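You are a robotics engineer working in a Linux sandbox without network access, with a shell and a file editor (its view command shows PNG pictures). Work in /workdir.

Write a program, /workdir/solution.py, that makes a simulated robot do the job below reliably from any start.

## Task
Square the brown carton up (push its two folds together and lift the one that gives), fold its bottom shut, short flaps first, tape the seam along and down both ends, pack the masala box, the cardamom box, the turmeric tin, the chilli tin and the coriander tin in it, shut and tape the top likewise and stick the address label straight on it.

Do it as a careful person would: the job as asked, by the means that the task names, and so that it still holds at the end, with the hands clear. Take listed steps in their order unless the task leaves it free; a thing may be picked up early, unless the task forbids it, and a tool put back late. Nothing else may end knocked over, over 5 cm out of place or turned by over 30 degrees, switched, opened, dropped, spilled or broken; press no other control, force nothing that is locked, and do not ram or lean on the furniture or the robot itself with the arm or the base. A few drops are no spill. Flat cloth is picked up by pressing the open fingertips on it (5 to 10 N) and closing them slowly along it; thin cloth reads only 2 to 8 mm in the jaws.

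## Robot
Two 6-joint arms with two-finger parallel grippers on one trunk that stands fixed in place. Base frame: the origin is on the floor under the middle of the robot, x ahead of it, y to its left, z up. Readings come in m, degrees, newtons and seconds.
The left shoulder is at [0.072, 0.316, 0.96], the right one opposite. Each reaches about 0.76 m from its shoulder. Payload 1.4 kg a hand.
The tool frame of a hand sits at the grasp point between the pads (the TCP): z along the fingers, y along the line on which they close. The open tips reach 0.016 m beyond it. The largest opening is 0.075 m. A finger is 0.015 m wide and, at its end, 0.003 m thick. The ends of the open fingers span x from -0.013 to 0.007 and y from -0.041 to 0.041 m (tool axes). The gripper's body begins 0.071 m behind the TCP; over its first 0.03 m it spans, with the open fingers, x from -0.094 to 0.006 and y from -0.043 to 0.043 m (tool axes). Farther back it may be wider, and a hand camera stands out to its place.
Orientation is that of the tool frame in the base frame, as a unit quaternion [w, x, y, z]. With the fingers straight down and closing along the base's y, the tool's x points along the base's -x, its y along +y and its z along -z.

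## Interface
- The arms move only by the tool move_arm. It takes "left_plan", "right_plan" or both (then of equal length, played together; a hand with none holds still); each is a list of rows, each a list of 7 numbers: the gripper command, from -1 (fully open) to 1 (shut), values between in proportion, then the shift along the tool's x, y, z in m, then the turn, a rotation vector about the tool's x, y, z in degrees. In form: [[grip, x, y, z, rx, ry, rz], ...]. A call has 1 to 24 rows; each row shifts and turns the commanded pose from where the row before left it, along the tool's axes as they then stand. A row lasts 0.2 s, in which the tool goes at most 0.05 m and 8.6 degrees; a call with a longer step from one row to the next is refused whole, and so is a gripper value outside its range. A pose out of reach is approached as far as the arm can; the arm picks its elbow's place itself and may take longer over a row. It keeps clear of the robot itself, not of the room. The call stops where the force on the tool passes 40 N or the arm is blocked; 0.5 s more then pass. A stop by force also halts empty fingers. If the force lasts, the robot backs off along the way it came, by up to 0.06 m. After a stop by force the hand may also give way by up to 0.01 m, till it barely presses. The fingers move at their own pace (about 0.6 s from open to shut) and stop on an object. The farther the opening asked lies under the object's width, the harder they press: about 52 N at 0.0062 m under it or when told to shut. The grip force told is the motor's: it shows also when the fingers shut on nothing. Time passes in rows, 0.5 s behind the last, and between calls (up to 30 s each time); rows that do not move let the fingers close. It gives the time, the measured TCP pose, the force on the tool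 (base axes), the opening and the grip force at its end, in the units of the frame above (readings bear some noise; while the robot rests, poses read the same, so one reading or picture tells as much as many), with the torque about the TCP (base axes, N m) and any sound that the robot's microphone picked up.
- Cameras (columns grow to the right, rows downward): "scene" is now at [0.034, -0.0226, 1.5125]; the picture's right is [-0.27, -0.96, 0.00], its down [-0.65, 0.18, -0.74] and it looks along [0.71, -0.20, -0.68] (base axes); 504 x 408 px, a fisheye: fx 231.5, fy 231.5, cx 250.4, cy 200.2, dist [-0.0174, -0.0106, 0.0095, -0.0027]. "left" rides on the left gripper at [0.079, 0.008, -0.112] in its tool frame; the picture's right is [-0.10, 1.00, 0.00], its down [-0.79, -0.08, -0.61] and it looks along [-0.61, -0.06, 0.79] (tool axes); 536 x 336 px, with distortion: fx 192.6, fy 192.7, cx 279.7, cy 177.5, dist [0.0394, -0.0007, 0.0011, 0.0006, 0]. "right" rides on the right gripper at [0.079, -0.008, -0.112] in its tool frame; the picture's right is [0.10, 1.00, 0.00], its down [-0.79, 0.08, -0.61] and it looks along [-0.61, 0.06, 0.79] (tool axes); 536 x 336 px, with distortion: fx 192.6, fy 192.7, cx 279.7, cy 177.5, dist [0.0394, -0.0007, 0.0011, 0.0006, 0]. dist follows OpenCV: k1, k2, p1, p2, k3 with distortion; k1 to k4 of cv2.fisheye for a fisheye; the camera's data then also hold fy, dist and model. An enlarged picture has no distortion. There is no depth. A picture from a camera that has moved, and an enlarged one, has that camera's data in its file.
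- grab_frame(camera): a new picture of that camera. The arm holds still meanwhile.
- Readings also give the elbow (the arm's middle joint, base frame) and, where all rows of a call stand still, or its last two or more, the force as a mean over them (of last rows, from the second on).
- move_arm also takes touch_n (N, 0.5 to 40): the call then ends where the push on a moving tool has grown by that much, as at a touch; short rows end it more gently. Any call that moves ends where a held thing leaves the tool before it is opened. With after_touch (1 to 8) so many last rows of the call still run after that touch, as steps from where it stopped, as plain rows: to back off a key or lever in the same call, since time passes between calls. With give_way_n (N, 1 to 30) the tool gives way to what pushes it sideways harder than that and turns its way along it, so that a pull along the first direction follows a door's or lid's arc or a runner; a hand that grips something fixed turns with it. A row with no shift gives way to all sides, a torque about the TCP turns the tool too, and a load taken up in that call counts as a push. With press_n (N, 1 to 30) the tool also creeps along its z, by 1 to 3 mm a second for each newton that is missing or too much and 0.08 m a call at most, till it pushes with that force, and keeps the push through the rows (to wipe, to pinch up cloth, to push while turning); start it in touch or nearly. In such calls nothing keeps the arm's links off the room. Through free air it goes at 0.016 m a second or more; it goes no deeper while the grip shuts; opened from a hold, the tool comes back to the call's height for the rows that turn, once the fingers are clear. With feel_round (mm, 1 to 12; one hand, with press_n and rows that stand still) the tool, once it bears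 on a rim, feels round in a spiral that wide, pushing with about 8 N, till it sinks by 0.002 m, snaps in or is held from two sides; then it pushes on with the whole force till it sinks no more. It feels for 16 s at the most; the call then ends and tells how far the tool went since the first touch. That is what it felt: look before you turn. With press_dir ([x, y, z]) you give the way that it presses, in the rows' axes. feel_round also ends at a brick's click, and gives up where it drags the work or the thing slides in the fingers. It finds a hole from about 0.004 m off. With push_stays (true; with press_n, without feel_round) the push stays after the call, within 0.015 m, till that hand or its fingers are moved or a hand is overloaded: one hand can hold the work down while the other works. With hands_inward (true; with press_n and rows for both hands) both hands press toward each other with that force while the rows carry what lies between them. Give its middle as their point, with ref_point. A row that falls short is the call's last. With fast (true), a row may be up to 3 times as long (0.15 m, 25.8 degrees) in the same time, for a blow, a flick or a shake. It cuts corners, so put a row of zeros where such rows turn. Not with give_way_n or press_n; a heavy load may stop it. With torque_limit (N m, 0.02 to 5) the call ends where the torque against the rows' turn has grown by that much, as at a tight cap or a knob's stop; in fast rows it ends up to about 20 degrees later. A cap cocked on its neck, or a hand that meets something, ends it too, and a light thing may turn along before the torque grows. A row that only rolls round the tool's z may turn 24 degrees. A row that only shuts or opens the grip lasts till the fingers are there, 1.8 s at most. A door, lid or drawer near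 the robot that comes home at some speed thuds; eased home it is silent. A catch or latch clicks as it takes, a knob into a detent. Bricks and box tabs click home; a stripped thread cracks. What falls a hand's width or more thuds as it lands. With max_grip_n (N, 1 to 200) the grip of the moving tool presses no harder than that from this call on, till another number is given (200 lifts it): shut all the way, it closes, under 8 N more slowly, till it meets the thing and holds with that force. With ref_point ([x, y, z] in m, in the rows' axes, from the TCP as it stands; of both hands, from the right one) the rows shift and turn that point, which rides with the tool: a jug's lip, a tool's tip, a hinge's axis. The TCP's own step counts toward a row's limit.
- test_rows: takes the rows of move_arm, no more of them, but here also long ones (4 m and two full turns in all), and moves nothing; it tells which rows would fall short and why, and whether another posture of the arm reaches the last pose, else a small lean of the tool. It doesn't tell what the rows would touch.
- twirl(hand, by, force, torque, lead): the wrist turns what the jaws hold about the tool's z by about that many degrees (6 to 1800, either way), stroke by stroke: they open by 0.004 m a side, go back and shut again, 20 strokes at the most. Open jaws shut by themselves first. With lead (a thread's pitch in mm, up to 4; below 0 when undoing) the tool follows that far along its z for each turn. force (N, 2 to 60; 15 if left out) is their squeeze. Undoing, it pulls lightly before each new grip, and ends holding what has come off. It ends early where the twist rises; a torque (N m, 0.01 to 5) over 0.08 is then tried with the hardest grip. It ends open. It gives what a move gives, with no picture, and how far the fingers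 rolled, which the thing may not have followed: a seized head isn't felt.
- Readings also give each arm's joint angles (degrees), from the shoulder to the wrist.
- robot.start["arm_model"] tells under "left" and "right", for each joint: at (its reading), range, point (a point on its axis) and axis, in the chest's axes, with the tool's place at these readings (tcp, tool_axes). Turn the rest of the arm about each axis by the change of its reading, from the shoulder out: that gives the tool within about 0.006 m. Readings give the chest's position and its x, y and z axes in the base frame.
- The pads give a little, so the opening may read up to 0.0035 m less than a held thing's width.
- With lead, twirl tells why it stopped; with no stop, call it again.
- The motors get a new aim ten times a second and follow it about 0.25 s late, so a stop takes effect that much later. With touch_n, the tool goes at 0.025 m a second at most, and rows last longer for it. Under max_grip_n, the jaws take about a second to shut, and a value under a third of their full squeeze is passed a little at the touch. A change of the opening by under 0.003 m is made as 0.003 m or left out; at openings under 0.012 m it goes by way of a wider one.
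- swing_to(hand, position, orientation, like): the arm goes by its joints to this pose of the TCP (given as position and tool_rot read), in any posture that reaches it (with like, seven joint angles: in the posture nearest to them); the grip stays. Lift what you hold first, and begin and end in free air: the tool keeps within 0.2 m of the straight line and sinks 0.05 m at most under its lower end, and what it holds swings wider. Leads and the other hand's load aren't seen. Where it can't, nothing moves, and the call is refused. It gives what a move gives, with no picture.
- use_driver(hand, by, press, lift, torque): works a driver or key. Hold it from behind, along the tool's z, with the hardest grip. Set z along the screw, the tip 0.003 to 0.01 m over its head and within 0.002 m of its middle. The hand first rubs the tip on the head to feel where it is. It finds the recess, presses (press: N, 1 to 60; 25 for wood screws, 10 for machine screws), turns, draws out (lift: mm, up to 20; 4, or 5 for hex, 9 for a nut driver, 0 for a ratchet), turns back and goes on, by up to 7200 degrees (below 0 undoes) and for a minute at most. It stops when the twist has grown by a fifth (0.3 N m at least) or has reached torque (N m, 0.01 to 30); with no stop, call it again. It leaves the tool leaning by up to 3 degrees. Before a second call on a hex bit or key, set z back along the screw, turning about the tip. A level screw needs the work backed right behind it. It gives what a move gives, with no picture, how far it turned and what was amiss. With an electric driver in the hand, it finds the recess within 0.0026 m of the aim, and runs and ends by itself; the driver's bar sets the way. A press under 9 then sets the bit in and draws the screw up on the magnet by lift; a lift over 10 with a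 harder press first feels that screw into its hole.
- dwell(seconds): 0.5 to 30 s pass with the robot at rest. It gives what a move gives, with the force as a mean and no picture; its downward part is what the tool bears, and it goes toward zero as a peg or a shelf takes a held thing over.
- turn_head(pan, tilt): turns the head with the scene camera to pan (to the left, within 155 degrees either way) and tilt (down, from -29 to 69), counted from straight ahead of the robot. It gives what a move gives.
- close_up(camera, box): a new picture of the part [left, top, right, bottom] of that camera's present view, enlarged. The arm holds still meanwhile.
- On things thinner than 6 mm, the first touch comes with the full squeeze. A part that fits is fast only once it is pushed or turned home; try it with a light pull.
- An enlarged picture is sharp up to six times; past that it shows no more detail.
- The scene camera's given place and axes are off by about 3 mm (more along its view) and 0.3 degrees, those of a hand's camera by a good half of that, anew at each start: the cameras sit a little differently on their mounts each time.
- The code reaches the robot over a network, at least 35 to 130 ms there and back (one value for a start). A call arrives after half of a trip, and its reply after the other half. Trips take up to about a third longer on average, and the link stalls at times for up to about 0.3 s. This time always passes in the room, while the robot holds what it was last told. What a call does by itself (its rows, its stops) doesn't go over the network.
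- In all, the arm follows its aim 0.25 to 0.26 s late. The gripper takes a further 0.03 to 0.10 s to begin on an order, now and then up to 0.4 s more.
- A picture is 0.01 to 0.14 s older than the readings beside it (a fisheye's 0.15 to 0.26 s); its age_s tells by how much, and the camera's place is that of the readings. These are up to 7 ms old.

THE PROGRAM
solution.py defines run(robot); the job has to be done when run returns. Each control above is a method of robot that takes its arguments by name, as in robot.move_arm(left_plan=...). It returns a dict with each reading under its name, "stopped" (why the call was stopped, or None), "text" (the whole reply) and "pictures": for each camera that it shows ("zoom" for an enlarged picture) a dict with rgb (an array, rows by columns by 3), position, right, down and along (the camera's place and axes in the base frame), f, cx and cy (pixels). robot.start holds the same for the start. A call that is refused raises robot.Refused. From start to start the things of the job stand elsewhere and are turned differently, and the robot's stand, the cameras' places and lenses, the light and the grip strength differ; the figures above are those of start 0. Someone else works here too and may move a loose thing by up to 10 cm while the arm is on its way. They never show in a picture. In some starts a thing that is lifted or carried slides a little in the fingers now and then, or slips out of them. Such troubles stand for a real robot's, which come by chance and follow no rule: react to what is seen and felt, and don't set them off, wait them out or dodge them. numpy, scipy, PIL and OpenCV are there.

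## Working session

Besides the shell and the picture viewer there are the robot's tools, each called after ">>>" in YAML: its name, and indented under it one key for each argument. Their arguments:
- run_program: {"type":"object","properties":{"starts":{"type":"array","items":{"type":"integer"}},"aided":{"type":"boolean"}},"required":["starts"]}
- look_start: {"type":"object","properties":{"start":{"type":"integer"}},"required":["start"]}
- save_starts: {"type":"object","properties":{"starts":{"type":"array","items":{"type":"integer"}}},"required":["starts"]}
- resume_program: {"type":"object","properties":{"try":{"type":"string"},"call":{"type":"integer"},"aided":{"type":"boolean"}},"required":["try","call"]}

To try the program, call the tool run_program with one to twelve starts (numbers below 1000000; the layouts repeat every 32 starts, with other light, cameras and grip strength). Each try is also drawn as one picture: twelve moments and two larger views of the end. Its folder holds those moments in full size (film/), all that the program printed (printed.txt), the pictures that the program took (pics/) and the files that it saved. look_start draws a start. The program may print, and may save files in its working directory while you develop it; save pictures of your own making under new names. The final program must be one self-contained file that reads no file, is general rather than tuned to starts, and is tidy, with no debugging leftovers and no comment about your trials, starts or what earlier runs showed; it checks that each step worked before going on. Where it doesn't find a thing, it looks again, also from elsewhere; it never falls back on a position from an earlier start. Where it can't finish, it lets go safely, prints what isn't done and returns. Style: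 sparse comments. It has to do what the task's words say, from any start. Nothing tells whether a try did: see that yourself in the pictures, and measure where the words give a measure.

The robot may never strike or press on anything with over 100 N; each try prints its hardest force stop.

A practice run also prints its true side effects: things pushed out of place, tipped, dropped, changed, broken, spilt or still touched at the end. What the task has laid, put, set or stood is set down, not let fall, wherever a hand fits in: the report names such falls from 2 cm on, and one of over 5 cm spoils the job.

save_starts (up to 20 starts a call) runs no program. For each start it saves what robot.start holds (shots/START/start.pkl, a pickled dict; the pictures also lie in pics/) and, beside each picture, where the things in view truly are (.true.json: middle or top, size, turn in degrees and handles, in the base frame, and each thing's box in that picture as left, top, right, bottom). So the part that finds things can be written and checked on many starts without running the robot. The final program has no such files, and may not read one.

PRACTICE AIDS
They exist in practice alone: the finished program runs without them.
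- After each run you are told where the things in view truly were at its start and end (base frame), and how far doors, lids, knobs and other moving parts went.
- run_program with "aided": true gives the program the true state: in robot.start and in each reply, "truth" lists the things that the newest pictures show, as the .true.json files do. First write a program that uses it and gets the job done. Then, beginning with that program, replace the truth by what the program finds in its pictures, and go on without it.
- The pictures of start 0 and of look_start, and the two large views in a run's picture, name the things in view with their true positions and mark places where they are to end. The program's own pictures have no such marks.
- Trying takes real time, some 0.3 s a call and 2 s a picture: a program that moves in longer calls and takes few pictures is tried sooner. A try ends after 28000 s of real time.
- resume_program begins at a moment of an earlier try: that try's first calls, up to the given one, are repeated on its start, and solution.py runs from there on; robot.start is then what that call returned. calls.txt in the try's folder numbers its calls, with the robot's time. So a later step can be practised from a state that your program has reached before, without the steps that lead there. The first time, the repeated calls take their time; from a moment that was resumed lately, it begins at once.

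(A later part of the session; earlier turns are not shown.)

>>> run_program:
  starts: [142,143,144,145,146,147,148,150,151,153,170,173]
  aided: true

```text
start 142: the program ran to its end; ended at 1327 s after 620 calls; force stops 0; side effects: spice carton back top is still touched; picture: runs/148_start142/film.png
truly, at the start (base frame, m): masala box middle [0.608, 0.466, 0.758], turned -94.0 degrees; brown carton inside top [0.47, 0.075, 0.818], turned -90.0 degrees; cardamom box middle [0.425, 0.246, 0.758], turned -176.0 degrees; turmeric tin middle [0.513, 0.424, 0.76], turned 39.0 degrees; chilli tin middle [0.425, 0.464, 0.76], turned 73.0 degrees; coriander tin middle [0.395, 0.382, 0.76], turned 3.0 degrees; address label middle [0.505, -0.43, 0.815], turned -90.0 degrees; label feeder middle [0.531, -0.43, 0.777], turned -90.0 degrees; red tape gun middle [0.538, -0.281, 0.769], turned 2.0 degrees; brown carton right bottom flap middle [0.43, -0.11, 0.744], turned to -0.0 degrees (shut 90.0, open 0.0); brown carton back bottom flap middle [0.426, -0.075, 0.751], turned to 0.0 degrees (shut 90.0, open 0.0); brown carton back wall middle [0.515, -0.075, 0.751], turned to 178.0 degrees (shut 90.0, open 0.0)
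truly, at the end (base frame, m): brown carton middle [0.372, 0.158, 0.8], turned -43.0 degrees; masala box middle [0.34, 0.037, 0.767], turned 140.0 degrees; brown carton inside top [0.328, 0.101, 0.748], turned -43.0 degrees; cardamom box middle [0.382, 0.088, 0.775], turned 138.0 degrees; turmeric tin middle [0.238, 0.12, 0.752], turned -16.0 degrees; chilli tin middle [0.425, 0.464, 0.76], turned 73.0 degrees; coriander tin middle [0.395, 0.382, 0.76], turned 3.0 degrees; address label middle [0.505, -0.43, 0.815], turned -90.0 degrees; brown carton left top flap middle [0.22, 0.18, 0.859], turned to -14.5 degrees (shut 90.0, open 0.0)
truly, parts that move: brown carton right bottom flap turns from 90 (shut) to 0 (open) degrees: -0 at the start, -0 to 172 on the way, 89.8 at the end; brown carton back bottom flap turns from 90 (shut) to 0 (open) degrees: 0 at the start, -19.6 to 90.6 on the way, 90.1 at the end; brown carton back wall turns from 90 (shut) to 0 (open) degrees: 178 at the start, 45 to 178 on the way, 92.6 at the end; brown carton left bottom flap turns from 90 (shut) to 0 (open) degrees: 0 at the start, 0 to 172 on the way, 89.8 at the end; brown carton front bottom flap turns from 90 (shut) to 0 (open) degrees: 0 at the start, -6 to 90.6 on the way, 90.1 at the end; brown carton left wall turns from 90 (shut) to 0 (open) degrees: 2 at the start, 2 to 135 on the way, 87.4 at the end; brown carton left top flap turns from 90 (shut) to 0 (open) degrees: 0 at the start, -41.8 to 1.4 on the way, -14.5 at the end; brown carton front top flap turns from 90 (shut) to 0 (open) degrees: 0 at the start, -72.2 to 5.8 on the way, -36.1 at the end
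FAILED pack one of the goods is not to be seen

start 143: the program ran to its end; ended at 1492 s after 728 calls; force stops 0; side effects: none; picture: runs/148_start143/film.png
truly, at the start (base frame, m): brown carton middle [0.431, 0.067, 0.742], turned -58.0 degrees; masala box middle [0.636, 0.187, 0.758], turned -135.0 degrees; brown carton inside top [0.394, 0.043, 0.818], turned -58.0 degrees; cardamom box middle [0.438, 0.385, 0.758], turned -70.0 degrees; turmeric tin middle [0.299, 0.347, 0.76], turned -52.0 degrees; chilli tin middle [0.423, 0.284, 0.76], turned -41.0 degrees; coriander tin middle [0.345, 0.448, 0.76], turned 140.0 degrees; address label middle [0.458, -0.487, 0.815], turned -112.0 degrees; red tape gun middle [0.439, -0.331, 0.769], turned 2.0 degrees; label feeder middle [0.482, -0.497, 0.777], turned -112.0 degrees; brown carton left top flap middle [0.485, 0.142, 0.748], turned to 0.0 degrees (shut 90.0, open 0.0); brown carton left wall middle [0.413, 0.097, 0.748], turned to 2.0 degrees (shut 90.0, open 0.0); brown carton front top flap middle [0.507, 0.114, 0.742], turned to 0.0 degrees (shut 90.0, open 0.0); brown carton left bottom flap middle [0.341, 0.051, 0.748], turned to 0.0 degrees (shut 90.0, open 0.0); brown carton right bottom flap middle [0.458, -0.135, 0.744], turned to -0.0 degrees (shut 90.0, open 0.0); brown carton back bottom flap middle [0.436, -0.107, 0.751], turned to 0.0 degrees (shut 90.0, open 0.0)
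truly, at the end (base frame, m): brown carton middle [0.398, 0.06, 0.792], turned 32.0 degrees; coriander tin middle [0.413, -0.019, 0.767], turned 145.0 degrees; address label middle [0.449, -0.027, 0.845], turned -59.0 degrees
truly, parts that move: brown carton left top flap turns from 90 (shut) to 0 (open) degrees: 0 at the start, -72.6 to 109.7 on the way, 89.9 at the end; brown carton left wall turns from 90 (shut) to 0 (open) degrees: 2 at the start, 2 to 135 on the way, 87.4 at the end; brown carton front top flap turns from 90 (shut) to 0 (open) degrees: 0 at the start, -71.9 to 90.3 on the way, 90.3 at the end; brown carton left bottom flap turns from 90 (shut) to 0 (open) degrees: 0 at the start, 0 to 172 on the way, 89.7 at the end; brown carton right bottom flap turns from 90 (shut) to 0 (open) degrees: -0 at the start, -1.1 to 172 on the way, 89.9 at the end; brown carton back bottom flap turns from 90 (shut) to 0 (open) degrees: 0 at the start, -13.2 to 90.5 on the way, 90 at the end; brown carton front bottom flap turns from 90 (shut) to 0 (open) degrees: 0 at the start, -5.3 to 90.5 on the way, 90 at the end; brown carton back wall turns from 90 (shut) to 0 (open) degrees: 178 at the start, 45 to 178 on the way, 92.6 at the end

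start 144: the program ran to its end; ended at 1621 s after 801 calls; force stops 0; side effects: none; picture: runs/148_start144/film.png
truly, at the start (base frame, m): brown carton middle [0.461, 0.042, 0.742], turned -86.0 degrees; masala box middle [0.44, 0.517, 0.758], turned -88.0 degrees; brown carton inside top [0.417, 0.038, 0.818], turned -86.0 degrees; cardamom box middle [0.684, 0.34, 0.758], turned -21.0 degrees; turmeric tin middle [0.406, 0.28, 0.76], turned 53.0 degrees; chilli tin middle [0.498, 0.299, 0.76], turned -104.0 degrees; coriander tin middle [0.645, 0.072, 0.76], turned 162.0 degrees; address label middle [0.595, -0.447, 0.815], turned -126.0 degrees; brown carton back bottom flap middle [0.384, -0.115, 0.751], turned to 0.0 degrees (shut 90.0, open 0.0); brown carton front bottom flap middle [0.373, 0.035, 0.742], turned to 0.0 degrees (shut 90.0, open 0.0); brown carton left bottom flap middle [0.374, 0.07, 0.748], turned to 0.0 degrees (shut 90.0, open 0.0); brown carton back wall middle [0.473, -0.108, 0.751], turned to 178.0 degrees (shut 90.0, open 0.0); brown carton left wall middle [0.459, 0.077, 0.748], turned to 2.0 degrees (shut 90.0, open 0.0); brown carton back top flap middle [0.561, -0.101, 0.751], turned to 0.0 degrees (shut 90.0, open 0.0); brown carton front top flap middle [0.55, 0.048, 0.742], turned to 0.0 degrees (shut 90.0, open 0.0); brown carton left top flap middle [0.543, 0.083, 0.748], turned to 0.0 degrees (shut 90.0, open 0.0)
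truly, at the end (base frame, m): brown carton middle [0.408, 0.076, 0.792], turned 33.0 degrees; coriander tin middle [0.434, 0.003, 0.766], turned -147.0 degrees; address label middle [0.465, -0.005, 0.845], turned -58.0 degrees
truly, parts that move: brown carton back bottom flap turns from 90 (shut) to 0 (open) degrees: 0 at the start, -24.5 to 90.5 on the way, 90 at the end; brown carton front bottom flap turns from 90 (shut) to 0 (open) degrees: 0 at the start, -4.9 to 90.5 on the way, 90 at the end; brown carton left bottom flap turns from 90 (shut) to 0 (open) degrees: 0 at the start, 0 to 172 on the way, 89.7 at the end; brown carton back wall turns from 90 (shut) to 0 (open) degrees: 178 at the start, 45 to 178 on the way, 92.6 at the end; brown carton left wall turns from 90 (shut) to 0 (open) degrees: 2 at the start, 2 to 135 on the way, 87.4 at the end; brown carton back top flap turns from 90 (shut) to 0 (open) degrees: 0 at the start, -81.4 to 90.3 on the way, 90.3 at the end; brown carton front top flap turns from 90 (shut) to 0 (open) degrees: 0 at the start, -73.5 to 90.3 on the way, 90.3 at the end; brown carton left top flap turns from 90 (shut) to 0 (open) degrees: 0 at the start, -76.9 to 112.6 on the way, 90 at the end

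start 145: the program ran to its end; ended at 1552 s after 745 calls; force stops 0; side effects: none; picture: runs/148_start145/film.png
truly, at the start (base frame, m): masala box middle [0.57, 0.201, 0.758], turned -77.0 degrees; brown carton inside top [0.42, 0.025, 0.818], turned -90.0 degrees; cardamom box middle [0.698, 0.267, 0.758], turned -117.0 degrees; turmeric tin middle [0.371, 0.303, 0.76], turned 104.0 degrees; chilli tin middle [0.678, 0.163, 0.76], turned -179.0 degrees; coriander tin middle [0.449, 0.427, 0.76], turned 6.0 degrees; address label middle [0.455, -0.48, 0.815], turned -90.0 degrees; label feeder middle [0.481, -0.48, 0.777], turned -90.0 degrees; red tape gun middle [0.488, -0.331, 0.769], turned 2.0 degrees; brown carton left bottom flap middle [0.38, 0.06, 0.748], turned to 0.0 degrees (shut 90.0, open 0.0); brown carton front bottom flap middle [0.376, 0.025, 0.742], turned to 0.0 degrees (shut 90.0, open 0.0); brown carton left wall middle [0.465, 0.06, 0.748], turned to 2.0 degrees (shut 90.0, open 0.0); brown carton right bottom flap middle [0.38, -0.16, 0.744], turned to -0.0 degrees (shut 90.0, open 0.0); brown carton back bottom flap middle [0.376, -0.125, 0.751], turned to 0.0 degrees (shut 90.0, open 0.0); brown carton right wall middle [0.465, -0.16, 0.744], turned to 2.0 degrees (shut 90.0, open 0.0); brown carton left top flap middle [0.55, 0.06, 0.748], turned to 0.0 degrees (shut 90.0, open 0.0)
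truly, at the end (base frame, m): brown carton middle [0.387, 0.068, 0.792], turned 32.0 degrees; coriander tin middle [0.412, -0.01, 0.766], turned 13.0 degrees; address label middle [0.444, -0.017, 0.845], turned -59.0 degrees
truly, parts that move: brown carton left bottom flap turns from 90 (shut) to 0 (open) degrees: 0 at the start, 0 to 172 on the way, 89.7 at the end; brown carton front bottom flap turns from 90 (shut) to 0 (open) degrees: 0 at the start, -4.4 to 90.5 on the way, 90 at the end; brown carton left wall turns from 90 (shut) to 0 (open) degrees: 2 at the start, 2 to 135 on the way, 87.4 at the end; brown carton right bottom flap turns from 90 (shut) to 0 (open) degrees: -0 at the start, -0.1 to 172 on the way, 89.9 at the end; brown carton back bottom flap turns from 90 (shut) to 0 (open) degrees: 0 at the start, -21.7 to 90.5 on the way, 90 at the end; brown carton right wall turns from 90 (shut) to 0 (open) degrees: 2 at the start, 2 to 100.5 on the way, 87.4 at the end; brown carton left top flap turns from 90 (shut) to 0 (open) degrees: 0 at the start, -77.8 to 114.1 on the way, 90 at the end; brown carton back wall turns from 90 (shut) to 0 (open) degrees: 178 at the start, 45 to 178 on the way, 92.6 at the end

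start 146: the program ran to its end; ended at 1542 s after 730 calls; force stops 0; side effects: none; picture: runs/148_start146/film.png
truly, at the start (base frame, m): brown carton middle [0.432, 0.093, 0.742], turned -83.0 degrees; masala box middle [0.344, 0.291, 0.758], turned -139.0 degrees; brown carton inside top [0.388, 0.088, 0.818], turned -83.0 degrees; cardamom box middle [0.543, 0.33, 0.758], turned -26.0 degrees; turmeric tin middle [0.456, 0.517, 0.76], turned 68.0 degrees; chilli tin middle [0.601, 0.501, 0.76], turned -167.0 degrees; coriander tin middle [0.63, 0.204, 0.76], turned -175.0 degrees; address label middle [0.521, -0.416, 0.815], turned -78.0 degrees; brown carton back bottom flap middle [0.363, -0.067, 0.751], turned to 0.0 degrees (shut 90.0, open 0.0); brown carton front bottom flap middle [0.344, 0.082, 0.742], turned to 0.0 degrees (shut 90.0, open 0.0); brown carton left bottom flap middle [0.344, 0.117, 0.748], turned to 0.0 degrees (shut 90.0, open 0.0); brown carton back wall middle [0.451, -0.056, 0.751], turned to 178.0 degrees (shut 90.0, open 0.0); brown carton left wall middle [0.428, 0.128, 0.748], turned to 2.0 degrees (shut 90.0, open 0.0); brown carton back top flap middle [0.539, -0.045, 0.751], turned to 0.0 degrees (shut 90.0, open 0.0); brown carton front top flap middle [0.521, 0.104, 0.742], turned to 0.0 degrees (shut 90.0, open 0.0); brown carton left top flap middle [0.512, 0.138, 0.748], turned to 0.0 degrees (shut 90.0, open 0.0)
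truly, at the end (base frame, m): brown carton middle [0.391, 0.069, 0.792], turned 32.0 degrees; coriander tin middle [0.42, -0.007, 0.766], turned -135.0 degrees; address label middle [0.44, -0.013, 0.845], turned -59.0 degrees
truly, parts that move: brown carton back bottom flap turns from 90 (shut) to 0 (open) degrees: 0 at the start, -19.1 to 90.5 on the way, 90 at the end; brown carton front bottom flap turns from 90 (shut) to 0 (open) degrees: 0 at the start, -3.7 to 90.5 on the way, 90 at the end; brown carton left bottom flap turns from 90 (shut) to 0 (open) degrees: 0 at the start, 0 to 172 on the way, 89.7 at the end; brown carton back wall turns from 90 (shut) to 0 (open) degrees: 178 at the start, 45 to 178 on the way, 92.6 at the end; brown carton left wall turns from 90 (shut) to 0 (open) degrees: 2 at the start, 2 to 102.5 on the way, 87.4 at the end; brown carton back top flap turns from 90 (shut) to 0 (open) degrees: 0 at the start, -77.6 to 90.3 on the way, 90.3 at the end; brown carton front top flap turns from 90 (shut) to 0 (open) degrees: 0 at the start, -74.4 to 90.3 on the way, 90.3 at the end; brown carton left top flap turns from 90 (shut) to 0 (open) degrees: 0 at the start, -77.4 to 116.6 on the way, 90 at the end

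start 147: the program ran to its end; ended at 1528 s after 745 calls; force stops 0; side effects: none; picture: runs/148_start147/film.png
truly, at the start (base frame, m): brown carton middle [0.392, 0.097, 0.742], turned -86.0 degrees; masala box middle [0.497, 0.435, 0.758], turned 90.0 degrees; brown carton inside top [0.347, 0.094, 0.818], turned -86.0 degrees; cardamom box middle [0.52, 0.278, 0.758], turned 136.0 degrees; turmeric tin middle [0.415, 0.307, 0.76], turned -88.0 degrees; chilli tin middle [0.666, 0.24, 0.76], turned -39.0 degrees; coriander tin middle [0.395, 0.392, 0.76], turned 104.0 degrees; address label middle [0.497, -0.418, 0.815], turned -62.0 degrees; brown carton back bottom flap middle [0.314, -0.059, 0.751], turned to 0.0 degrees (shut 90.0, open 0.0); brown carton front bottom flap middle [0.303, 0.091, 0.742], turned to 0.0 degrees (shut 90.0, open 0.0); brown carton back wall middle [0.402, -0.053, 0.751], turned to 178.0 degrees (shut 90.0, open 0.0); brown carton left bottom flap middle [0.304, 0.126, 0.748], turned to 0.0 degrees (shut 90.0, open 0.0); brown carton left wall middle [0.389, 0.132, 0.748], turned to 2.0 degrees (shut 90.0, open 0.0); brown carton back top flap middle [0.491, -0.046, 0.751], turned to 0.0 degrees (shut 90.0, open 0.0); brown carton left top flap middle [0.474, 0.138, 0.748], turned to 0.0 degrees (shut 90.0, open 0.0); brown carton front top flap middle [0.48, 0.103, 0.742], turned to 0.0 degrees (shut 90.0, open 0.0)
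truly, at the end (base frame, m): brown carton middle [0.402, 0.075, 0.792], turned 34.0 degrees; coriander tin middle [0.433, 0.006, 0.766], turned 118.0 degrees; address label middle [0.461, -0.007, 0.845], turned -57.0 degrees
truly, parts that move: brown carton back bottom flap turns from 90 (shut) to 0 (open) degrees: 0 at the start, -31.6 to 90.5 on the way, 90 at the end; brown carton front bottom flap turns from 90 (shut) to 0 (open) degrees: 0 at the start, -7.4 to 90.6 on the way, 90 at the end; brown carton back wall turns from 90 (shut) to 0 (open) degrees: 178 at the start, 45 to 178 on the way, 92.6 at the end; brown carton left bottom flap turns from 90 (shut) to 0 (open) degrees: 0 at the start, 0 to 172 on the way, 89.7 at the end; brown carton left wall turns from 90 (shut) to 0 (open) degrees: 2 at the start, 2 to 102.4 on the way, 87.4 at the end; brown carton back top flap turns from 90 (shut) to 0 (open) degrees: 0 at the start, -75.9 to 90.3 on the way, 90.3 at the end; brown carton left top flap turns from 90 (shut) to 0 (open) degrees: 0 at the start, -77.8 to 113.9 on the way, 90 at the end; brown carton front top flap turns from 90 (shut) to 0 (open) degrees: 0 at the start, -80.1 to 90.3 on the way, 90.3 at the end

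start 148: the program ran to its end; ended at 1477 s after 702 calls; force stops 0; side effects: none; picture: runs/148_start148/film.png
truly, at the start (base frame, m): brown carton middle [0.432, 0.101, 0.742], turned -94.0 degrees; masala box middle [0.459, 0.318, 0.758], turned 59.0 degrees; brown carton inside top [0.387, 0.104, 0.818], turned -94.0 degrees; cardamom box middle [0.59, 0.348, 0.758], turned -17.0 degrees; turmeric tin middle [0.633, 0.09, 0.76], turned 166.0 degrees; chilli tin middle [0.295, 0.357, 0.76], turned 134.0 degrees; coriander tin middle [0.485, 0.443, 0.76], turned -11.0 degrees; address label middle [0.472, -0.471, 0.815], turned -101.0 degrees; red tape gun middle [0.438, -0.281, 0.769], turned 2.0 degrees; label feeder middle [0.498, -0.476, 0.777], turned -101.0 degrees; brown carton right bottom flap middle [0.335, -0.078, 0.744], turned to -0.0 degrees (shut 90.0, open 0.0); brown carton right wall middle [0.42, -0.084, 0.744], turned to 2.0 degrees (shut 90.0, open 0.0); brown carton back bottom flap middle [0.333, -0.043, 0.751], turned to 0.0 degrees (shut 90.0, open 0.0); brown carton back wall middle [0.422, -0.049, 0.751], turned to 178.0 degrees (shut 90.0, open 0.0); brown carton back top flap middle [0.511, -0.055, 0.751], turned to 0.0 degrees (shut 90.0, open 0.0)
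truly, at the end (base frame, m): brown carton middle [0.405, 0.066, 0.792], turned 32.0 degrees; coriander tin middle [0.426, -0.011, 0.767], turned -1.0 degrees; address label middle [0.454, -0.02, 0.845], turned -59.0 degrees
truly, parts that move: brown carton right bottom flap turns from 90 (shut) to 0 (open) degrees: -0 at the start, -0 to 172 on the way, 89.9 at the end; brown carton right wall turns from 90 (shut) to 0 (open) degrees: 2 at the start, 2 to 135 on the way, 87.4 at the end; brown carton back bottom flap turns from 90 (shut) to 0 (open) degrees: 0 at the start, -31.5 to 90.5 on the way, 90 at the end; brown carton back wall turns from 90 (shut) to 0 (open) degrees: 178 at the start, 45 to 178 on the way, 92.6 at the end; brown carton back top flap turns from 90 (shut) to 0 (open) degrees: 0 at the start, -80.9 to 90.3 on the way, 90.3 at the end; brown carton left bottom flap turns from 90 (shut) to 0 (open) degrees: 0 at the start, 0 to 172 on the way, 89.7 at the end; brown carton front bottom flap turns from 90 (shut) to 0 (open) degrees: 0 at the start, -4.2 to 90.5 on the way, 90 at the end; brown carton left wall turns from 90 (shut) to 0 (open) degrees: 2 at the start, 2 to 103.1 on the way, 87.4 at the end

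start 150: the program ran to its end; ended at 1566 s after 767 calls; force stops 1, the hardest at 51 N; side effects: none; picture: runs/148_start150/film.png
truly, at the start (base frame, m): masala box middle [0.533, 0.547, 0.758], turned 33.0 degrees; brown carton inside top [0.42, 0.148, 0.818], turned -93.0 degrees; cardamom box middle [0.57, 0.317, 0.758], turned 162.0 degrees; turmeric tin middle [0.628, 0.15, 0.76], turned 90.0 degrees; chilli tin middle [0.447, 0.321, 0.76], turned -114.0 degrees; coriander tin middle [0.455, 0.428, 0.76], turned 31.0 degrees; address label middle [0.5, -0.396, 0.815], turned -103.0 degrees; label feeder middle [0.526, -0.402, 0.777], turned -103.0 degrees; red tape gun middle [0.488, -0.231, 0.769], turned 2.0 degrees; brown carton right bottom flap middle [0.37, -0.035, 0.744], turned to -0.0 degrees (shut 90.0, open 0.0); brown carton right wall middle [0.454, -0.039, 0.744], turned to 2.0 degrees (shut 90.0, open 0.0); brown carton back bottom flap middle [0.368, 0.001, 0.751], turned to 0.0 degrees (shut 90.0, open 0.0); brown carton back wall middle [0.456, -0.004, 0.751], turned to 178.0 degrees (shut 90.0, open 0.0)
truly, at the end (base frame, m): brown carton middle [0.395, 0.063, 0.792], turned 33.0 degrees; coriander tin middle [0.42, -0.013, 0.766], turned 24.0 degrees; address label middle [0.454, -0.023, 0.845], turned -59.0 degrees
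truly, parts that move: brown carton right bottom flap turns from 90 (shut) to 0 (open) degrees: -0 at the start, -0.1 to 172 on the way, 89.9 at the end; brown carton right wall turns from 90 (shut) to 0 (open) degrees: 2 at the start, 2 to 135 on the way, 87.8 at the end; brown carton back bottom flap turns from 90 (shut) to 0 (open) degrees: 0 at the start, -31.6 to 90.5 on the way, 90 at the end; brown carton back wall turns from 90 (shut) to 0 (open) degrees: 178 at the start, 45 to 178 on the way, 92.2 at the end; brown carton front bottom flap turns from 90 (shut) to 0 (open) degrees: 0 at the start, -5.4 to 90.5 on the way, 90 at the end; brown carton left bottom flap turns from 90 (shut) to 0 (open) degrees: 0 at the start, 0 to 172 on the way, 89.7 at the end; brown carton left wall turns from 90 (shut) to 0 (open) degrees: 2 at the start, 2 to 103.4 on the way, 87.8 at the end; brown carton left top flap turns from 90 (shut) to 0 (open) degrees: 0 at the start, -76 to 121 on the way, 90 at the end

start 151: the program ran to its end; ended at 1587 s after 773 calls; force stops 0; side effects: none; picture: runs/148_start151/film.png
truly, at the start (base frame, m): brown carton middle [0.365, 0.075, 0.742], turned -90.0 degrees; masala box middle [0.475, 0.44, 0.758], turned -114.0 degrees; brown carton inside top [0.32, 0.075, 0.818], turned -90.0 degrees; cardamom box middle [0.565, 0.265, 0.758], turned -167.0 degrees; turmeric tin middle [0.266, 0.244, 0.76], turned 123.0 degrees; chilli tin middle [0.292, 0.399, 0.76], turned -24.0 degrees; coriander tin middle [0.366, 0.296, 0.76], turned -136.0 degrees; brown carton front bottom flap middle [0.276, 0.075, 0.742], turned to 0.0 degrees (shut 90.0, open 0.0); brown carton left bottom flap middle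 [0.28, 0.11, 0.748], turned to 0.0 degrees (shut 90.0, open 0.0); brown carton back bottom flap middle [0.276, -0.075, 0.751], turned to 0.0 degrees (shut 90.0, open 0.0); brown carton left wall middle [0.365, 0.11, 0.748], turned to 2.0 degrees (shut 90.0, open 0.0); brown carton back wall middle [0.365, -0.075, 0.751], turned to 178.0 degrees (shut 90.0, open 0.0); brown carton front top flap middle [0.454, 0.075, 0.742], turned to 0.0 degrees (shut 90.0, open 0.0); brown carton left top flap middle [0.45, 0.11, 0.748], turned to 0.0 degrees (shut 90.0, open 0.0); brown carton back top flap middle [0.454, -0.075, 0.751], turned to 0.0 degrees (shut 90.0, open 0.0); red tape gun middle [0.388, -0.281, 0.769], turned 2.0 degrees
truly, at the end (base frame, m): brown carton middle [0.395, 0.073, 0.792], turned 33.0 degrees; coriander tin middle [0.425, -0.001, 0.766], turned -104.0 degrees; address label middle [0.451, -0.015, 0.845], turned -59.0 degrees; label feeder middle [0.381, -0.43, 0.777], turned -90.0 degrees
truly, parts that move: brown carton front bottom flap turns from 90 (shut) to 0 (open) degrees: 0 at the start, -4.3 to 90.5 on the way, 90 at the end; brown carton left bottom flap turns from 90 (shut) to 0 (open) degrees: 0 at the start, -0.3 to 172 on the way, 89.7 at the end; brown carton back bottom flap turns from 90 (shut) to 0 (open) degrees: 0 at the start, -29.3 to 90.5 on the way, 90 at the end; brown carton left wall turns from 90 (shut) to 0 (open) degrees: 2 at the start, 2 to 101.2 on the way, 87.5 at the end; brown carton back wall turns from 90 (shut) to 0 (open) degrees: 178 at the start, 45 to 178 on the way, 92.5 at the end; brown carton front top flap turns from 90 (shut) to 0 (open) degrees: 0 at the start, -74.8 to 90.3 on the way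, 90.3 at the end; brown carton left top flap turns from 90 (shut) to 0 (open) degrees: 0 at the start, -77.8 to 114.3 on the way, 89.9 at the end; brown carton back top flap turns from 90 (shut) to 0 (open) degrees: 0 at the start, -81.6 to 90.3 on the way, 90.2 at the end

start 153: the program ran to its end; ended at 1586 s after 749 calls; force stops 0; side effects: none; picture: runs/148_start153/film.png
truly, at the start (base frame, m): brown carton middle [0.465, 0.025, 0.742], turned -90.0 degrees; masala box middle [0.495, 0.335, 0.758], turned -4.0 degrees; brown carton inside top [0.42, 0.025, 0.818], turned -90.0 degrees; cardamom box middle [0.666, 0.088, 0.758], turned -151.0 degrees; turmeric tin middle [0.491, 0.24, 0.76], turned -99.0 degrees; chilli tin middle [0.309, 0.332, 0.76], turned 12.0 degrees; coriander tin middle [0.482, 0.423, 0.76], turned 25.0 degrees; address label middle [0.455, -0.48, 0.815], turned -90.0 degrees; label feeder middle [0.481, -0.48, 0.777], turned -90.0 degrees; brown carton left bottom flap middle [0.38, 0.06, 0.748], turned to 0.0 degrees (shut 90.0, open 0.0); brown carton left wall middle [0.465, 0.06, 0.748], turned to 2.0 degrees (shut 90.0, open 0.0); red tape gun middle [0.488, -0.331, 0.769], turned 2.0 degrees; brown carton front bottom flap middle [0.376, 0.025, 0.742], turned to 0.0 degrees (shut 90.0, open 0.0); brown carton left top flap middle [0.55, 0.06, 0.748], turned to 0.0 degrees (shut 90.0, open 0.0); brown carton right bottom flap middle [0.38, -0.16, 0.744], turned to -0.0 degrees (shut 90.0, open 0.0); brown carton front top flap middle [0.554, 0.025, 0.742], turned to 0.0 degrees (shut 90.0, open 0.0)
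truly, at the end (base frame, m): brown carton middle [0.4, 0.069, 0.792], turned 32.0 degrees; coriander tin middle [0.425, -0.006, 0.766], turned 40.0 degrees; address label middle [0.456, -0.016, 0.845], turned -58.0 degrees
truly, parts that move: brown carton left bottom flap turns from 90 (shut) to 0 (open) degrees: 0 at the start, 0 to 172 on the way, 89.7 at the end; brown carton left wall turns from 90 (shut) to 0 (open) degrees: 2 at the start, 2 to 135 on the way, 87.4 at the end; brown carton front bottom flap turns from 90 (shut) to 0 (open) degrees: 0 at the start, -3.8 to 90.4 on the way, 90 at the end; brown carton left top flap turns from 90 (shut) to 0 (open) degrees: 0 at the start, -77.6 to 112.5 on the way, 89.9 at the end; brown carton right bottom flap turns from 90 (shut) to 0 (open) degrees: -0 at the start, -0.8 to 172 on the way, 89.9 at the end; brown carton front top flap turns from 90 (shut) to 0 (open) degrees: 0 at the start, -74.5 to 90.3 on the way, 89.7 at the end; brown carton back bottom flap turns from 90 (shut) to 0 (open) degrees: 0 at the start, -30 to 90.5 on the way, 90 at the end; brown carton right wall turns from 90 (shut) to 0 (open) degrees: 2 at the start, 2 to 100.3 on the way, 87.4 at the end

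start 170: the program ran to its end; ended at 991 s after 408 calls; force stops 0; side effects: none; picture: runs/148_start170/film.png
truly, at the start (base frame, m): brown carton middle [0.299, 0.005, 0.742], turned -86.0 degrees; masala box middle [0.45, 0.351, 0.758], turned 169.0 degrees; brown carton inside top [0.254, 0.002, 0.818], turned -86.0 degrees; cardamom box middle [0.447, 0.221, 0.758], turned -93.0 degrees; turmeric tin middle [0.349, 0.209, 0.76], turned 146.0 degrees; chilli tin middle [0.287, 0.407, 0.76], turned -92.0 degrees; coriander tin middle [0.589, 0.303, 0.76], turned 146.0 degrees; address label middle [0.345, -0.5, 0.815], turned -75.0 degrees; brown carton left wall middle [0.297, 0.04, 0.748], turned to 2.0 degrees (shut 90.0, open 0.0); brown carton front bottom flap middle [0.21, -0.001, 0.742], turned to 0.0 degrees (shut 90.0, open 0.0); brown carton back wall middle [0.309, -0.144, 0.751], turned to 178.0 degrees (shut 90.0, open 0.0); brown carton left bottom flap middle [0.212, 0.034, 0.748], turned to 0.0 degrees (shut 90.0, open 0.0); brown carton back bottom flap middle [0.221, -0.15, 0.751], turned to 0.0 degrees (shut 90.0, open 0.0); brown carton front top flap middle [0.388, 0.011, 0.742], turned to 0.0 degrees (shut 90.0, open 0.0); brown carton left top flap middle [0.381, 0.046, 0.748], turned to 0.0 degrees (shut 90.0, open 0.0); brown carton back top flap middle [0.398, -0.138, 0.751], turned to 0.0 degrees (shut 90.0, open 0.0)
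truly, at the end (base frame, m): brown carton middle [0.476, 0.05, 0.866], turned 140.0 degrees; masala box middle [0.448, 0.39, 0.758], turned -166.0 degrees; cardamom box middle [0.42, 0.497, 0.758], turned 28.0 degrees; turmeric tin middle [0.303, 0.512, 0.76], turned -155.0 degrees; chilli tin middle [0.287, 0.407, 0.76], turned -92.0 degrees; coriander tin middle [0.589, 0.303, 0.76], turned 146.0 degrees; address label middle [0.345, -0.5, 0.815], turned -75.0 degrees; label feeder middle [0.37, -0.494, 0.777], turned -75.0 degrees
truly, parts that move: brown carton left wall turns from 90 (shut) to 0 (open) degrees: 2 at the start, 2 to 135 on the way, 87.4 at the end; brown carton front bottom flap turns from 90 (shut) to 0 (open) degrees: 0 at the start, -3.7 to 90.5 on the way, 45.4 at the end; brown carton back wall turns from 90 (shut) to 0 (open) degrees: 178 at the start, 45 to 178 on the way, 92.6 at the end; brown carton left bottom flap turns from 90 (shut) to 0 (open) degrees: 0 at the start, 0 to 172 on the way, 94.9 at the end; brown carton back bottom flap turns from 90 (shut) to 0 (open) degrees: 0 at the start, -28.1 to 89.6 on the way, 44.5 at the end; brown carton front top flap turns from 90 (shut) to 0 (open) degrees: 0 at the start, -2 to 2.7 on the way, 1 at the end; brown carton left top flap turns from 90 (shut) to 0 (open) degrees: 0 at the start, 0 to 1.5 on the way, 1.4 at the end; brown carton back top flap turns from 90 (shut) to 0 (open) degrees: 0 at the start, -1.3 to 1.5 on the way, 1.5 at the end
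FAILED tape_seam the tape gun is not to be seen

start 173: the program ran to its end; ended at 1615 s after 790 calls; force stops 0; side effects: none; picture: runs/148_start173/film.png
truly, at the start (base frame, m): brown carton middle [0.515, 0.125, 0.742], turned -90.0 degrees; masala box middle [0.437, 0.509, 0.758], turned 112.0 degrees; brown carton inside top [0.47, 0.125, 0.818], turned -90.0 degrees; cardamom box middle [0.701, 0.23, 0.758], turned 124.0 degrees; turmeric tin middle [0.415, 0.367, 0.76], turned -147.0 degrees; chilli tin middle [0.555, 0.395, 0.76], turned -81.0 degrees; coriander tin middle [0.689, 0.036, 0.76], turned -8.0 degrees; address label middle [0.505, -0.38, 0.815], turned -90.0 degrees; label feeder middle [0.531, -0.38, 0.777], turned -90.0 degrees; red tape gun middle [0.538, -0.231, 0.769], turned 2.0 degrees; brown carton right bottom flap middle [0.43, -0.06, 0.744], turned to -0.0 degrees (shut 90.0, open 0.0); brown carton back bottom flap middle [0.426, -0.025, 0.751], turned to 0.0 degrees (shut 90.0, open 0.0); brown carton right wall middle [0.515, -0.06, 0.744], turned to 2.0 degrees (shut 90.0, open 0.0)
truly, at the end (base frame, m): brown carton middle [0.418, 0.076, 0.792], turned 33.0 degrees; coriander tin middle [0.44, -0.001, 0.767], turned 27.0 degrees; address label middle [0.472, -0.009, 0.845], turned -59.0 degrees
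truly, parts that move: brown carton right bottom flap turns from 90 (shut) to 0 (open) degrees: -0 at the start, -0.5 to 172 on the way, 89.9 at the end; brown carton back bottom flap turns from 90 (shut) to 0 (open) degrees: 0 at the start, -23.5 to 90.5 on the way, 90 at the end; brown carton right wall turns from 90 (shut) to 0 (open) degrees: 2 at the start, 2 to 135 on the way, 87.5 at the end; brown carton left bottom flap turns from 90 (shut) to 0 (open) degrees: 0 at the start, 0 to 172 on the way, 89.7 at the end; brown carton front bottom flap turns from 90 (shut) to 0 (open) degrees: 0 at the start, -5.5 to 90.5 on the way, 90 at the end; brown carton left wall turns from 90 (shut) to 0 (open) degrees: 2 at the start, 2 to 102.9 on the way, 87.5 at the end; brown carton back wall turns from 90 (shut) to 0 (open) degrees: 178 at the start, 45 to 178 on the way, 92.5 at the end; brown carton left top flap turns from 90 (shut) to 0 (open) degrees: 0 at the start, -77.4 to 112.2 on the way, 89.9 at the end
```

```bash
cd /workdir; ./sm2 148
```

```text
## 148_start142 =shut_bottom@243; UPSET lay_tape the roller has left the seam; AGAIN the seam is not taped; UPSET lay_tape the tape does not take; AGAIN the seam is not taped; [t=891.5] right hand out of reach, : row 1 (row 1: the arm would meet the robot's body; short by 0.005 m and 1.0 degrees); =spread_flaps@541; AGAIN the turmeric tin is not in the carton; FAILED pack one of the goods is not to be seen; 
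## 148_start143 =stick_label@728
## 148_start144 =shut_bottom@263; AGAIN the seam is not taped; =stick_label@801
## 148_start145 =stick_label@745
## 148_start146 =spread_flaps@405; UPSET pack_one the turmeric tin has been moved; AGAIN the turmeric tin is not in the carton; =stick_label@730
## 148_start147 =spread_flaps@410; UPSET pack_one 4 (left hand): the held thing left the tool; AGAIN the turmeric tin is not in the carton; =stick_label@745
## 148_start148 =spread_flaps@383; UPSET pack_one 2 (left hand): the held thing left the tool; AGAIN the chilli tin is not in the carton; =stick_label@702
## 148_start150 [t=107.2] STOP 3 (left hand): force at 51 N; UPSET 3 (left hand): force at 51 N; =pack@537; AGAIN moved; =stick_label@767
## 148_start151 =square@105; UPSET move_gun 7 (right hand): the held thing left the tool; AGAIN the tape gun is not in its place; =shut_bottom@264; UPSET lay_tape 1 (right hand): the held thing left the tool; AGAIN the seam is not taped; =tape_seam@375; POSTURE upside down; =spread_flaps@465; UPSET pack_one the masala box has been moved; AGAIN the masala box is not in the carton; =stick_label@773
## 148_start153 =shut_bottom@250; [t=706.2] right hand out of reach, : row 1 (row 1: the arm can't take that pose from this posture; short by 0.0 m and 3.0 de; UPSET lay_tape right hand out of reach,; =shut_top@535; UPSET lay_tape the tape gun has slid in the fingers; AGAIN the seam is not taped; [t=1244.5] left hand out of reach, : row 2 (row 2: joint 4 at its end (1 is at the shoulder); short by 0.017 m and 2.0 degre; [t=1251.1] right hand out of reach, : row 2 (row 2: the arm would meet the robot's body; short by 0.017 m and 2.0 degrees); =stick_label@749
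## 148_start170 =shut_bottom@249; UPSET lay_tape 17 (right hand): the held thing left the tool; AGAIN the seam is not taped; UPSET move_gun the tape gun was missed; AGAIN the tape gun is not in its place; UPSET move_gun the tape gun was missed; AGAIN the tape gun is not in its place; UPSET move_gun the tape gun was missed; AGAIN the tape gun is not in its place; UPSET move_gun the tape gun was missed; AGAIN the tape gun is not in its place; UPSET move_gun the tape gun was missed; AGAIN the tape gun is not in its place; UPSET move_gun the tape gun was missed; AGAIN the tape gun is not in its place; AGAIN the tape gun is not in its place; UPSET lay_tape 12 (right hand): the held thing left the tool; AGAIN the seam is not taped; FAILED tape_seam the tape gun is not to be seen; 
## 148_start173 =shut_bottom@256; AGAIN the seam is not taped; =stick_label@790
```

```bash
cd /workdir; ./lg2 148 142 "== tape_seam" 70 xxx | cut -c1-140
```

```text
== tape_seam @476 t=1044 cpu=95
 clamp l t1063 475,90,866 e 21,3,-2 F 5,7,-3 gap 65.9
 clamp r t1063 388,-67,872 e -2,-26,-30 F -2,-5,-2 
 T: bc 475,74,866/152
slack 0.007220932983291267
 tips ['-5,80,0', '-2,-75,1']
 T: bc 474,75,915/153
 tips ['2,75,2', '-10,-79,0']
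 T: bc 462,78,939/163/91
 tips ['1,75,2', '-14,-79,0']
 T: bc 464,81,955/167/93
 tips ['3,75,4', '-12,-80,-5']
 T: bc 460,84,955/173/94
 tips ['1,76,4', '-9,-79,-7']
 T: bc 457,89,926/178/93
lying [ 0.4406 0.0166 -12. ]
 rolled l t1076 512,141,867 e 6,-1,7 F -6,-1,1 gap 65.9
 rolled r t1076 456,-122,860 e 1,1,-2 F 6,0,-2 
 T: bc 499,82,854/-102/93 
POSTURE on end
 flap r t1101 381,30,986 e 3,3,3 F 1,1,-3 gap 5.5
 T: bc 498,83,856/-58/93 rtf=-11
pitch 22
 hung r t1106 537,-38,953 e 5,0,2 F -7,-3,-3 gap 2.7
 T: bc 476,69,820/-26/89 rtf=-5
 set r t1110 534,-37,907 e 2,0,4 F 4,1,2 gap 2.7
 T: bc 474,80/-32/89 rtf=3
seen box 434,13 149,0,-2,2,0,-1 err 0,-1 -0.3 90
POSTURE upright
== turn_over @509 t=1121 cpu=100
 reached l t1136 467,49,906 e -2,0,2 F -1,0,3 
 reached r t1136 408,-29,907 e 0,0,0 F 0,0,2 
 spread l t1144 502,132,869 e 3,-2,-1 F 1,-4,6 
 spread r t1144 356,-110,867 e -5,-6,-5 F 1,2,1 
 T: bc 472,85/-30 btf=-82 ftf=-72
 reached l t1158 356,49,907 e 0,3,1 F -1,0,2 
 reached r t1158 485,-47,907 e -3,-2,0 F -1,1,2 
 spread l t1162 301,74,872 e 22,-20,10 F 0,0,10 
 spread r t1162 560,-88,866 e 0,6,6 F -4,-1,4 
 T: bc 467,96/-33 btf=-42 ltf=-42 rtf=-80
 T: bc 435,120/-34 btf=-42 ftf=-37 ltf=-20 rtf=-44
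 spread l t1171 281,91,872 e 1,-2,0 F 0,0,-3 
 spread r t1171 513,-60,840 e 1,0,0 F -5,-2,0 
 T: bc 360,171,797/-38/94 btf=-40 ftf=-36 ltf=-20 rtf=-47
seen box 306,103 145,0,-27,-43,-53,-43 err -7,-8 2.9 94
== spread_flaps @541 t=1190 cpu=105
slot masala box -57,-33 1000
hover masala box 32 -16 17 -4
 grip l t1204 633,467,777 e 9,2,9 F -3,0,1 gap 48.0
held 10,0 8,-2,-13
 put l t1220 348,38,789 e 5,1,6 F 0,5,16 gap 47.6
 inside masala box 1,-1,0 -2 3
seen box 309,98 143,0,-27,-47,-37,-48 err -5,-3 1.9 94
slot cardamom box -57,33 11
hover cardamom box 20 4 4 -2
 grip l t1242 371,573,767 e 1,-1,-1 F 0,-1,1 gap 46.8
held -3,0 0,1,-7
 put l t1257 377,93,785 e 5,2,2 F -1,0,0 gap 46.8
 inside cardamom box 6,-4,-1 -1 0
seen box 321,99 142,0,-21,-43,-50,-38 err -2,-5 1.1 90
slot turmeric tin 74,-33 55
hover turmeric tin 4 0 1 0
 grip l t1278 514,425,765 e 2,-1,-3 F -2,-1,2 gap 52.3
 TIGHT route left [ 0.033 -0.067 -0.067] pack_one
held -1,0 0,0,-5
 put l t1294 243,124,780 e 1,5,2 F -2,0,3 gap 52.3
 inside turmeric tin -3,-9,-14 22 10
seen box 310,96 140,0,-23,-46,-49,-43 err -9,-6 3.0 97
AGAIN the turmeric tin is not in the carton
slot turmeric tin 74,-33 65
```

```bash
cd /workdir/dev; sed -n '/    def pinch_way/,/^class Taper/p' job.py | grep -v '#D$'; sed -n '/^class Folder/,/    def take_flap/p' job.py | grep -v '#D$'
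```

```text
    def pinch_way(self, arm, tips, inward):
        """The best way to hold the shut fingers while their tip goes along these points on a wall."""
        ways = np.array([tool(-Z + k * inward + j * np.cross(Z, inward), yawed(a) @ X) for k in (0.5, 0.9) for j in (0, -0.7, 0.7) for a in range(0, 360, 30)])
        q, margin = zip(*(arm.chain.ik(tip - 0.016 * ways[:, :, 2], ways) for tip in tips))
        room = np.minimum(self.room(arm, q[0], 0), self.room(arm, q[-1], 0, ignore=('carton',)))
        return ways[np.argmax(np.minimum(np.min(margin, axis=0), 20) + 1000 * np.minimum(room, 0.012))]

    def steer_box(self, goal, on_the_spot):
        """Slides the closed carton toward the goal between two fingertips. To turn it on the spot, they push near opposite corners."""
        now, rim = vec(*self.box.c[:2], self.box.yaw), self.box.c[2]
        by = vec(*(goal[:2] - now[:2]) * (not on_the_spot), np.clip(wrap(goal[2] - now[2], 180), -65, 65))
        across = 90 if on_the_spot else 90 * round((80 - now[2] - by[2] / 2) / 90)
        across += 180 * (sincos(now[2] + by[2] / 2 + across + 30)[0] < 0)
        half, lever, squeeze = (WIDTH if across % 180 else LENGTH) / 2, 0.075 * np.sign(by[2]) * on_the_spot, 0.6 if on_the_spot else 8

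        def out(arm, s):
            return arm.side * yawed(now[2] + s * by[2] + across) @ X

        def tip(arm, s, off=0.0):
            return lifted(now + s * by, rim - 0.03) + (half + 0.003 + off) * out(arm, s) + lever * np.cross(Z, out(arm, s))

        hands = {a: self.pinch_way(a, [tip(a, 0, 0.02), tip(a, 0.5), tip(a, 1, 0.03)], -out(a, 0.5)) for a in (self.L, self.R)}

        def pinch(s, off=0.0, force=0.0):
            return {a: fingertip(a, tip(a, s, off), R, -force * out(a, s)) for a, R in hands.items()}

        self.travel(pinch(0, 0.035))
        self.settle(self.L, self.R, within=0.004)
        self.play(pinch(0, 0, squeeze), step=0.012)
        self.play(*(pinch(s, 0, squeeze) for s in np.linspace(0, 1, 6)[1:]), step=0.012, rest=1)
        self.play(pinch(1, 0.035), step=0.018)
        self.note_box(vec(*(now + by), 0, *self.flaps), rim)

    def place_box(self, goal, within, degrees, suits=lambda: True):
        for _ in range(6):
            if self.box_at(goal, within, degrees) and suits():
                return
            flaps = self.flaps
            self.attempt(self.steer_box, np.array(goal), self.box_at(goal, min(within, 0.03), 90) and suits())
            self.see_box(self.box.c[2], flaps, (*self.box.c[:2], goal[2]), 90)
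        if not self.box_at(goal, 1.6 * within, 1.6 * degrees):
            raise Failed('the carton could not be slid into its place')

    def make_room(self):
        """Slides the carton away from the fallen gun."""
        if self.box is not None and self.box.c[1] < 0.07:
            self.place_box((0.41, 0.125, self.box.yaw), 0.03, 20)
            return True

    def clamp(self, centre, yaw, roll, force=0.0, off=0.0):
        """The open left fingertips and the shut right ones on the long walls, rolled with the carton."""
        n = yawed(yaw - 90) @ X
        left, right = (centre + s * (WIDTH / 2 + 0.0015 + off) * n for s in (1, -1))
        Rl, Rr = tool(rot(n, roll - 82) @ -Z - n, -n), tool(rot(n, roll - 58) @ -Z + n, n) @ rot(Z, -90)
        return {self.L: (*self.L.loaded(left - Rl @ (0.005, 0, 0.016), Rl, (-force * n, left)), opening(0.066)),
                self.R: (*self.R.loaded(right - Rr @ (0, 0, 0.017), Rr, (force * n, right)), 1)}

    def roll_over(self):
        """Takes the carton between the hands and lays it on its far end, the open side toward the robot."""
        self.place_box((BENCH[0] + 0.01, BENCH[1], 154), 0.03, 13)
        box, yaw = self.box, 168
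        ahead, n = -yawed(yaw) @ X, yawed(yaw - 90) @ X
        middle, foot = box.at(h=-0.002 - HEIGHT / 2), vec(max(0.325, self.edge + 0.025), 0.035, TABLE)

        def rolled(angle):
            return foot + rot(n, angle) @ ((FLAP + HEIGHT / 2) * Z - (LENGTH / 2 + 0.002) * ahead)

        self.travel(self.clamp(middle, box.yaw, 0, 0, 0.04))
        self.play(self.clamp(middle, box.yaw, 0, 0, 0.02), step=0.02)
        self.settle(self.L, self.R)
        self.play(*(self.clamp(middle, box.yaw, 0, *k) for k in ((1, -0.003), (CLAMP_FORCE, 0))), step=0.006, turn=2, rest=1)
        for s, h in ((0, 0.048), (0.25, 0.07), (0.5, 0.083), (0.75, 0.083), (1, 0.06)):
            aloft = lifted(middle + (rolled(70) - middle) * s, middle[2] + h), box.yaw + (yaw - box.yaw) * s, 70 * s
            self.play(self.clamp(*aloft, CLAMP_FORCE), step=0.012, turn=4)
            if np.linalg.norm(self.L.tip - self.R.tip) < WIDTH - 0.018:
                self.play(self.clamp(*aloft, 0, 0.05), step=0.012)
                raise Upset('the carton has slipped from between the hands')
        self.play(*(self.clamp(rolled(a), yaw, a, CLAMP_FORCE) for a in (70, 80, 90)), step=0.012, turn=4)
        self.play(*(self.clamp(rolled(90), yaw, 85, 0, off) for off in (0.025, 0.045)), step=0.012)
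        self.note_upended(vec(*(foot + (FLAP + HEIGHT) / 2 * ahead)[:2], yaw - 180))

    def note_upended(self, pose):
        self.lying, self.blocks['carton'] = pose, [slab(pose, (FLAP + HEIGHT, WIDTH + 0.005, LENGTH + 0.005))]

    def stand_upright(self):
        goal = Box(*BENCH, RIM)
        edge = lifted(self.lying, TABLE + LENGTH + 0.002) - yawed(self.lying[2]) @ X * (FLAP + HEIGHT) / 2
        self.stand_up(edge, self.lying[2], goal.at(-LENGTH / 2, 0, FLAP + 0.02))
        self.set_down(goal.at(-LENGTH / 2, 0, FLAP), heading(-goal.t))

    def posture(self, pic):
        """The outline is much the same in all three postures; the top is taped, plain or open."""
        pic.ignore(self.whole, self.drawings)
        shut, lying = find_box(pic, vec(*BENCH), UPSIDE_RIM, (90, 90, 90, 90), 90), find_upended(pic, vec(self.edge + 0.14, 0.02, -12))
        if shut is not None and np.median(tape_along(pic, shut, UPSIDE_RIM)) > 0.12:
            self.note_box(shut, UPSIDE_RIM)
            return 'upside down'
        if lying is not None and evenly_lit(pic, placed([CORNERS * (0.15, 0.12, 0)], lying, TABLE + LENGTH)):
            self.note_upended(lying)
            return 'on end'
        if (upright := find_box(pic, vec(*BENCH), RIM, (0, 0, 0, 0), 90)) is not None:
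            self.note_box(upright, RIM)
            return 'upright'

    def turn_over(self):
        posture = 'upside down'
        for _ in range(8):
            self.attempt(self.stand_upright if posture == 'on end' else self.roll_over)
            posture = self.search('the carton', WIDE_LOOKS, self.posture)
            if posture == 'upright':
                return
        raise Failed('the carton could not be turned over')

    def bend_out(self, arms, short, start):
        """Bending a flap far also softens its crease."""
        self.sweep(arms, short, start, -77, -1, 1)
        self.settle(*arms, within=0.008)
        for a in arms:
            a.untrim()
        self.sweep(arms, short, -77, -10, -1)

    def spread_long(self):
        arms = (self.L, self.R)
        self.reach_flaps(arms, False, 22, -1)
        self.bend_out(arms, False, 22)
        self.rise(*arms)
        self.blocks['carton'] = self.box.block(0.07, 0.11)

    def spread_short(self):
        """The right flap gives way first. Its finger then holds the carton by the wall while the left flap is bent on."""
        L, R = arms = self.L, self.R
        self.reach_flaps(arms, True, 22, -1)
        self.sweep(arms, True, 22, -88, -1, 1)
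        self.sweep(arms, True, -88, 0, -1)
        self.move({R: [(R.cp + s * self.box.t + h * Z,) for s, h in ((0.07, 0), (0.07, -0.07), (0, -0.07))]}, step=0.016)
        self.bend_out((L,), True, 0)
        self.rise(*arms)

    def spread_flaps(self):
        self.true_tube((0, 0, 0, 0))
        for step in (self.spread_long, self.spread_short, self.rest):
            self.on_box(step)
        self.see_box(RIM, (-38, -38, -38, -38))


TAPING = ((0.435, 0.008, 152.0), (0.43, 0.0, 147.0), (0.423, -0.008, 142.0))
WALL, OVER, TAIL = LENGTH / 2 + 0.014, 0.012, -0.04


class Taper(Folder):
class Folder(Gunner):
    """Stands the carton up, folds its flaps and turns it over."""

    def see_box(self, rim, flaps, near=None, span=45):
        near = vec(*self.box.c[:2], self.box.yaw) if near is None else np.array(near)
        for _ in range(2):
            pose = self.search('the carton', ((near[:2] + (0.04, 0), 75), (near[:2], 115)),
                               lambda pic: find_box(pic.ignore(self.whole, self.drawings), near, rim, flaps, span))
            if np.linalg.norm(pose[:2] - near[:2]) < 0.07:
                break
            near[:2] = pose[:2]
        self.note_box(pose, rim)

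    def restore(self, flaps):
        """Finds the carton after an upset and, if it has been shoved, brings it back."""
        self.see_box(self.box.c[2], flaps, (*self.box.c[:2], BENCH[2]), 90)
        if abs(self.flaps[2:]).max() < 12:
            self.true_tube(flaps, 2)
        else:
            self.into_reach()

    def on_box(self, step, *args):
        self.persist(step, *args, review=lambda: self.restore(self.flaps))

    def box_at(self, pose, within, degrees):
        return np.linalg.norm(self.box.c[:2] - pose[:2]) < within and abs(wrap(self.box.yaw - pose[2], 180)) < degrees

    def note_box(self, pose, rim):
        self.box, self.shear, self.flaps = Box(*pose[:3], rim), pose[3], pose[4:]
        self.blocks['carton'] = self.box.block(FLAP * sincos(min(abs(self.flaps)))[1], 0.01 - 2 * FLAP * sincos(np.clip(min(self.flaps), -42, 0))[0])

    def stands(self):
        """Tells whether the tube stands; if not, it notes where it lies."""
        def find(pic):
            score = carton_score(pic.ignore(self.whole, self.drawings)) * pic.free
            standing, lying = find_box(pic, vec(*BENCH), UPSIDE_RIM, (0, 0, 0, 0), 90), find_tube(pic, self.tube)
            worth = [-np.inf if standing is None else pic.total(score, box_shape(standing, UPSIDE_RIM)),
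                     -np.inf if lying is None else pic.total(score, tube_shape(lying))]
            return None if max(worth) < 0 else (worth[0] > worth[1], standing, lying)

        stands, standing, lying = self.search('the carton', WIDE_LOOKS, find)
        if stands:
            self.note_box(standing, UPSIDE_RIM)
        else:
            self.see_tube(lying)
        return stands

    def take_flap(self, edge, yaw, pitch):
```

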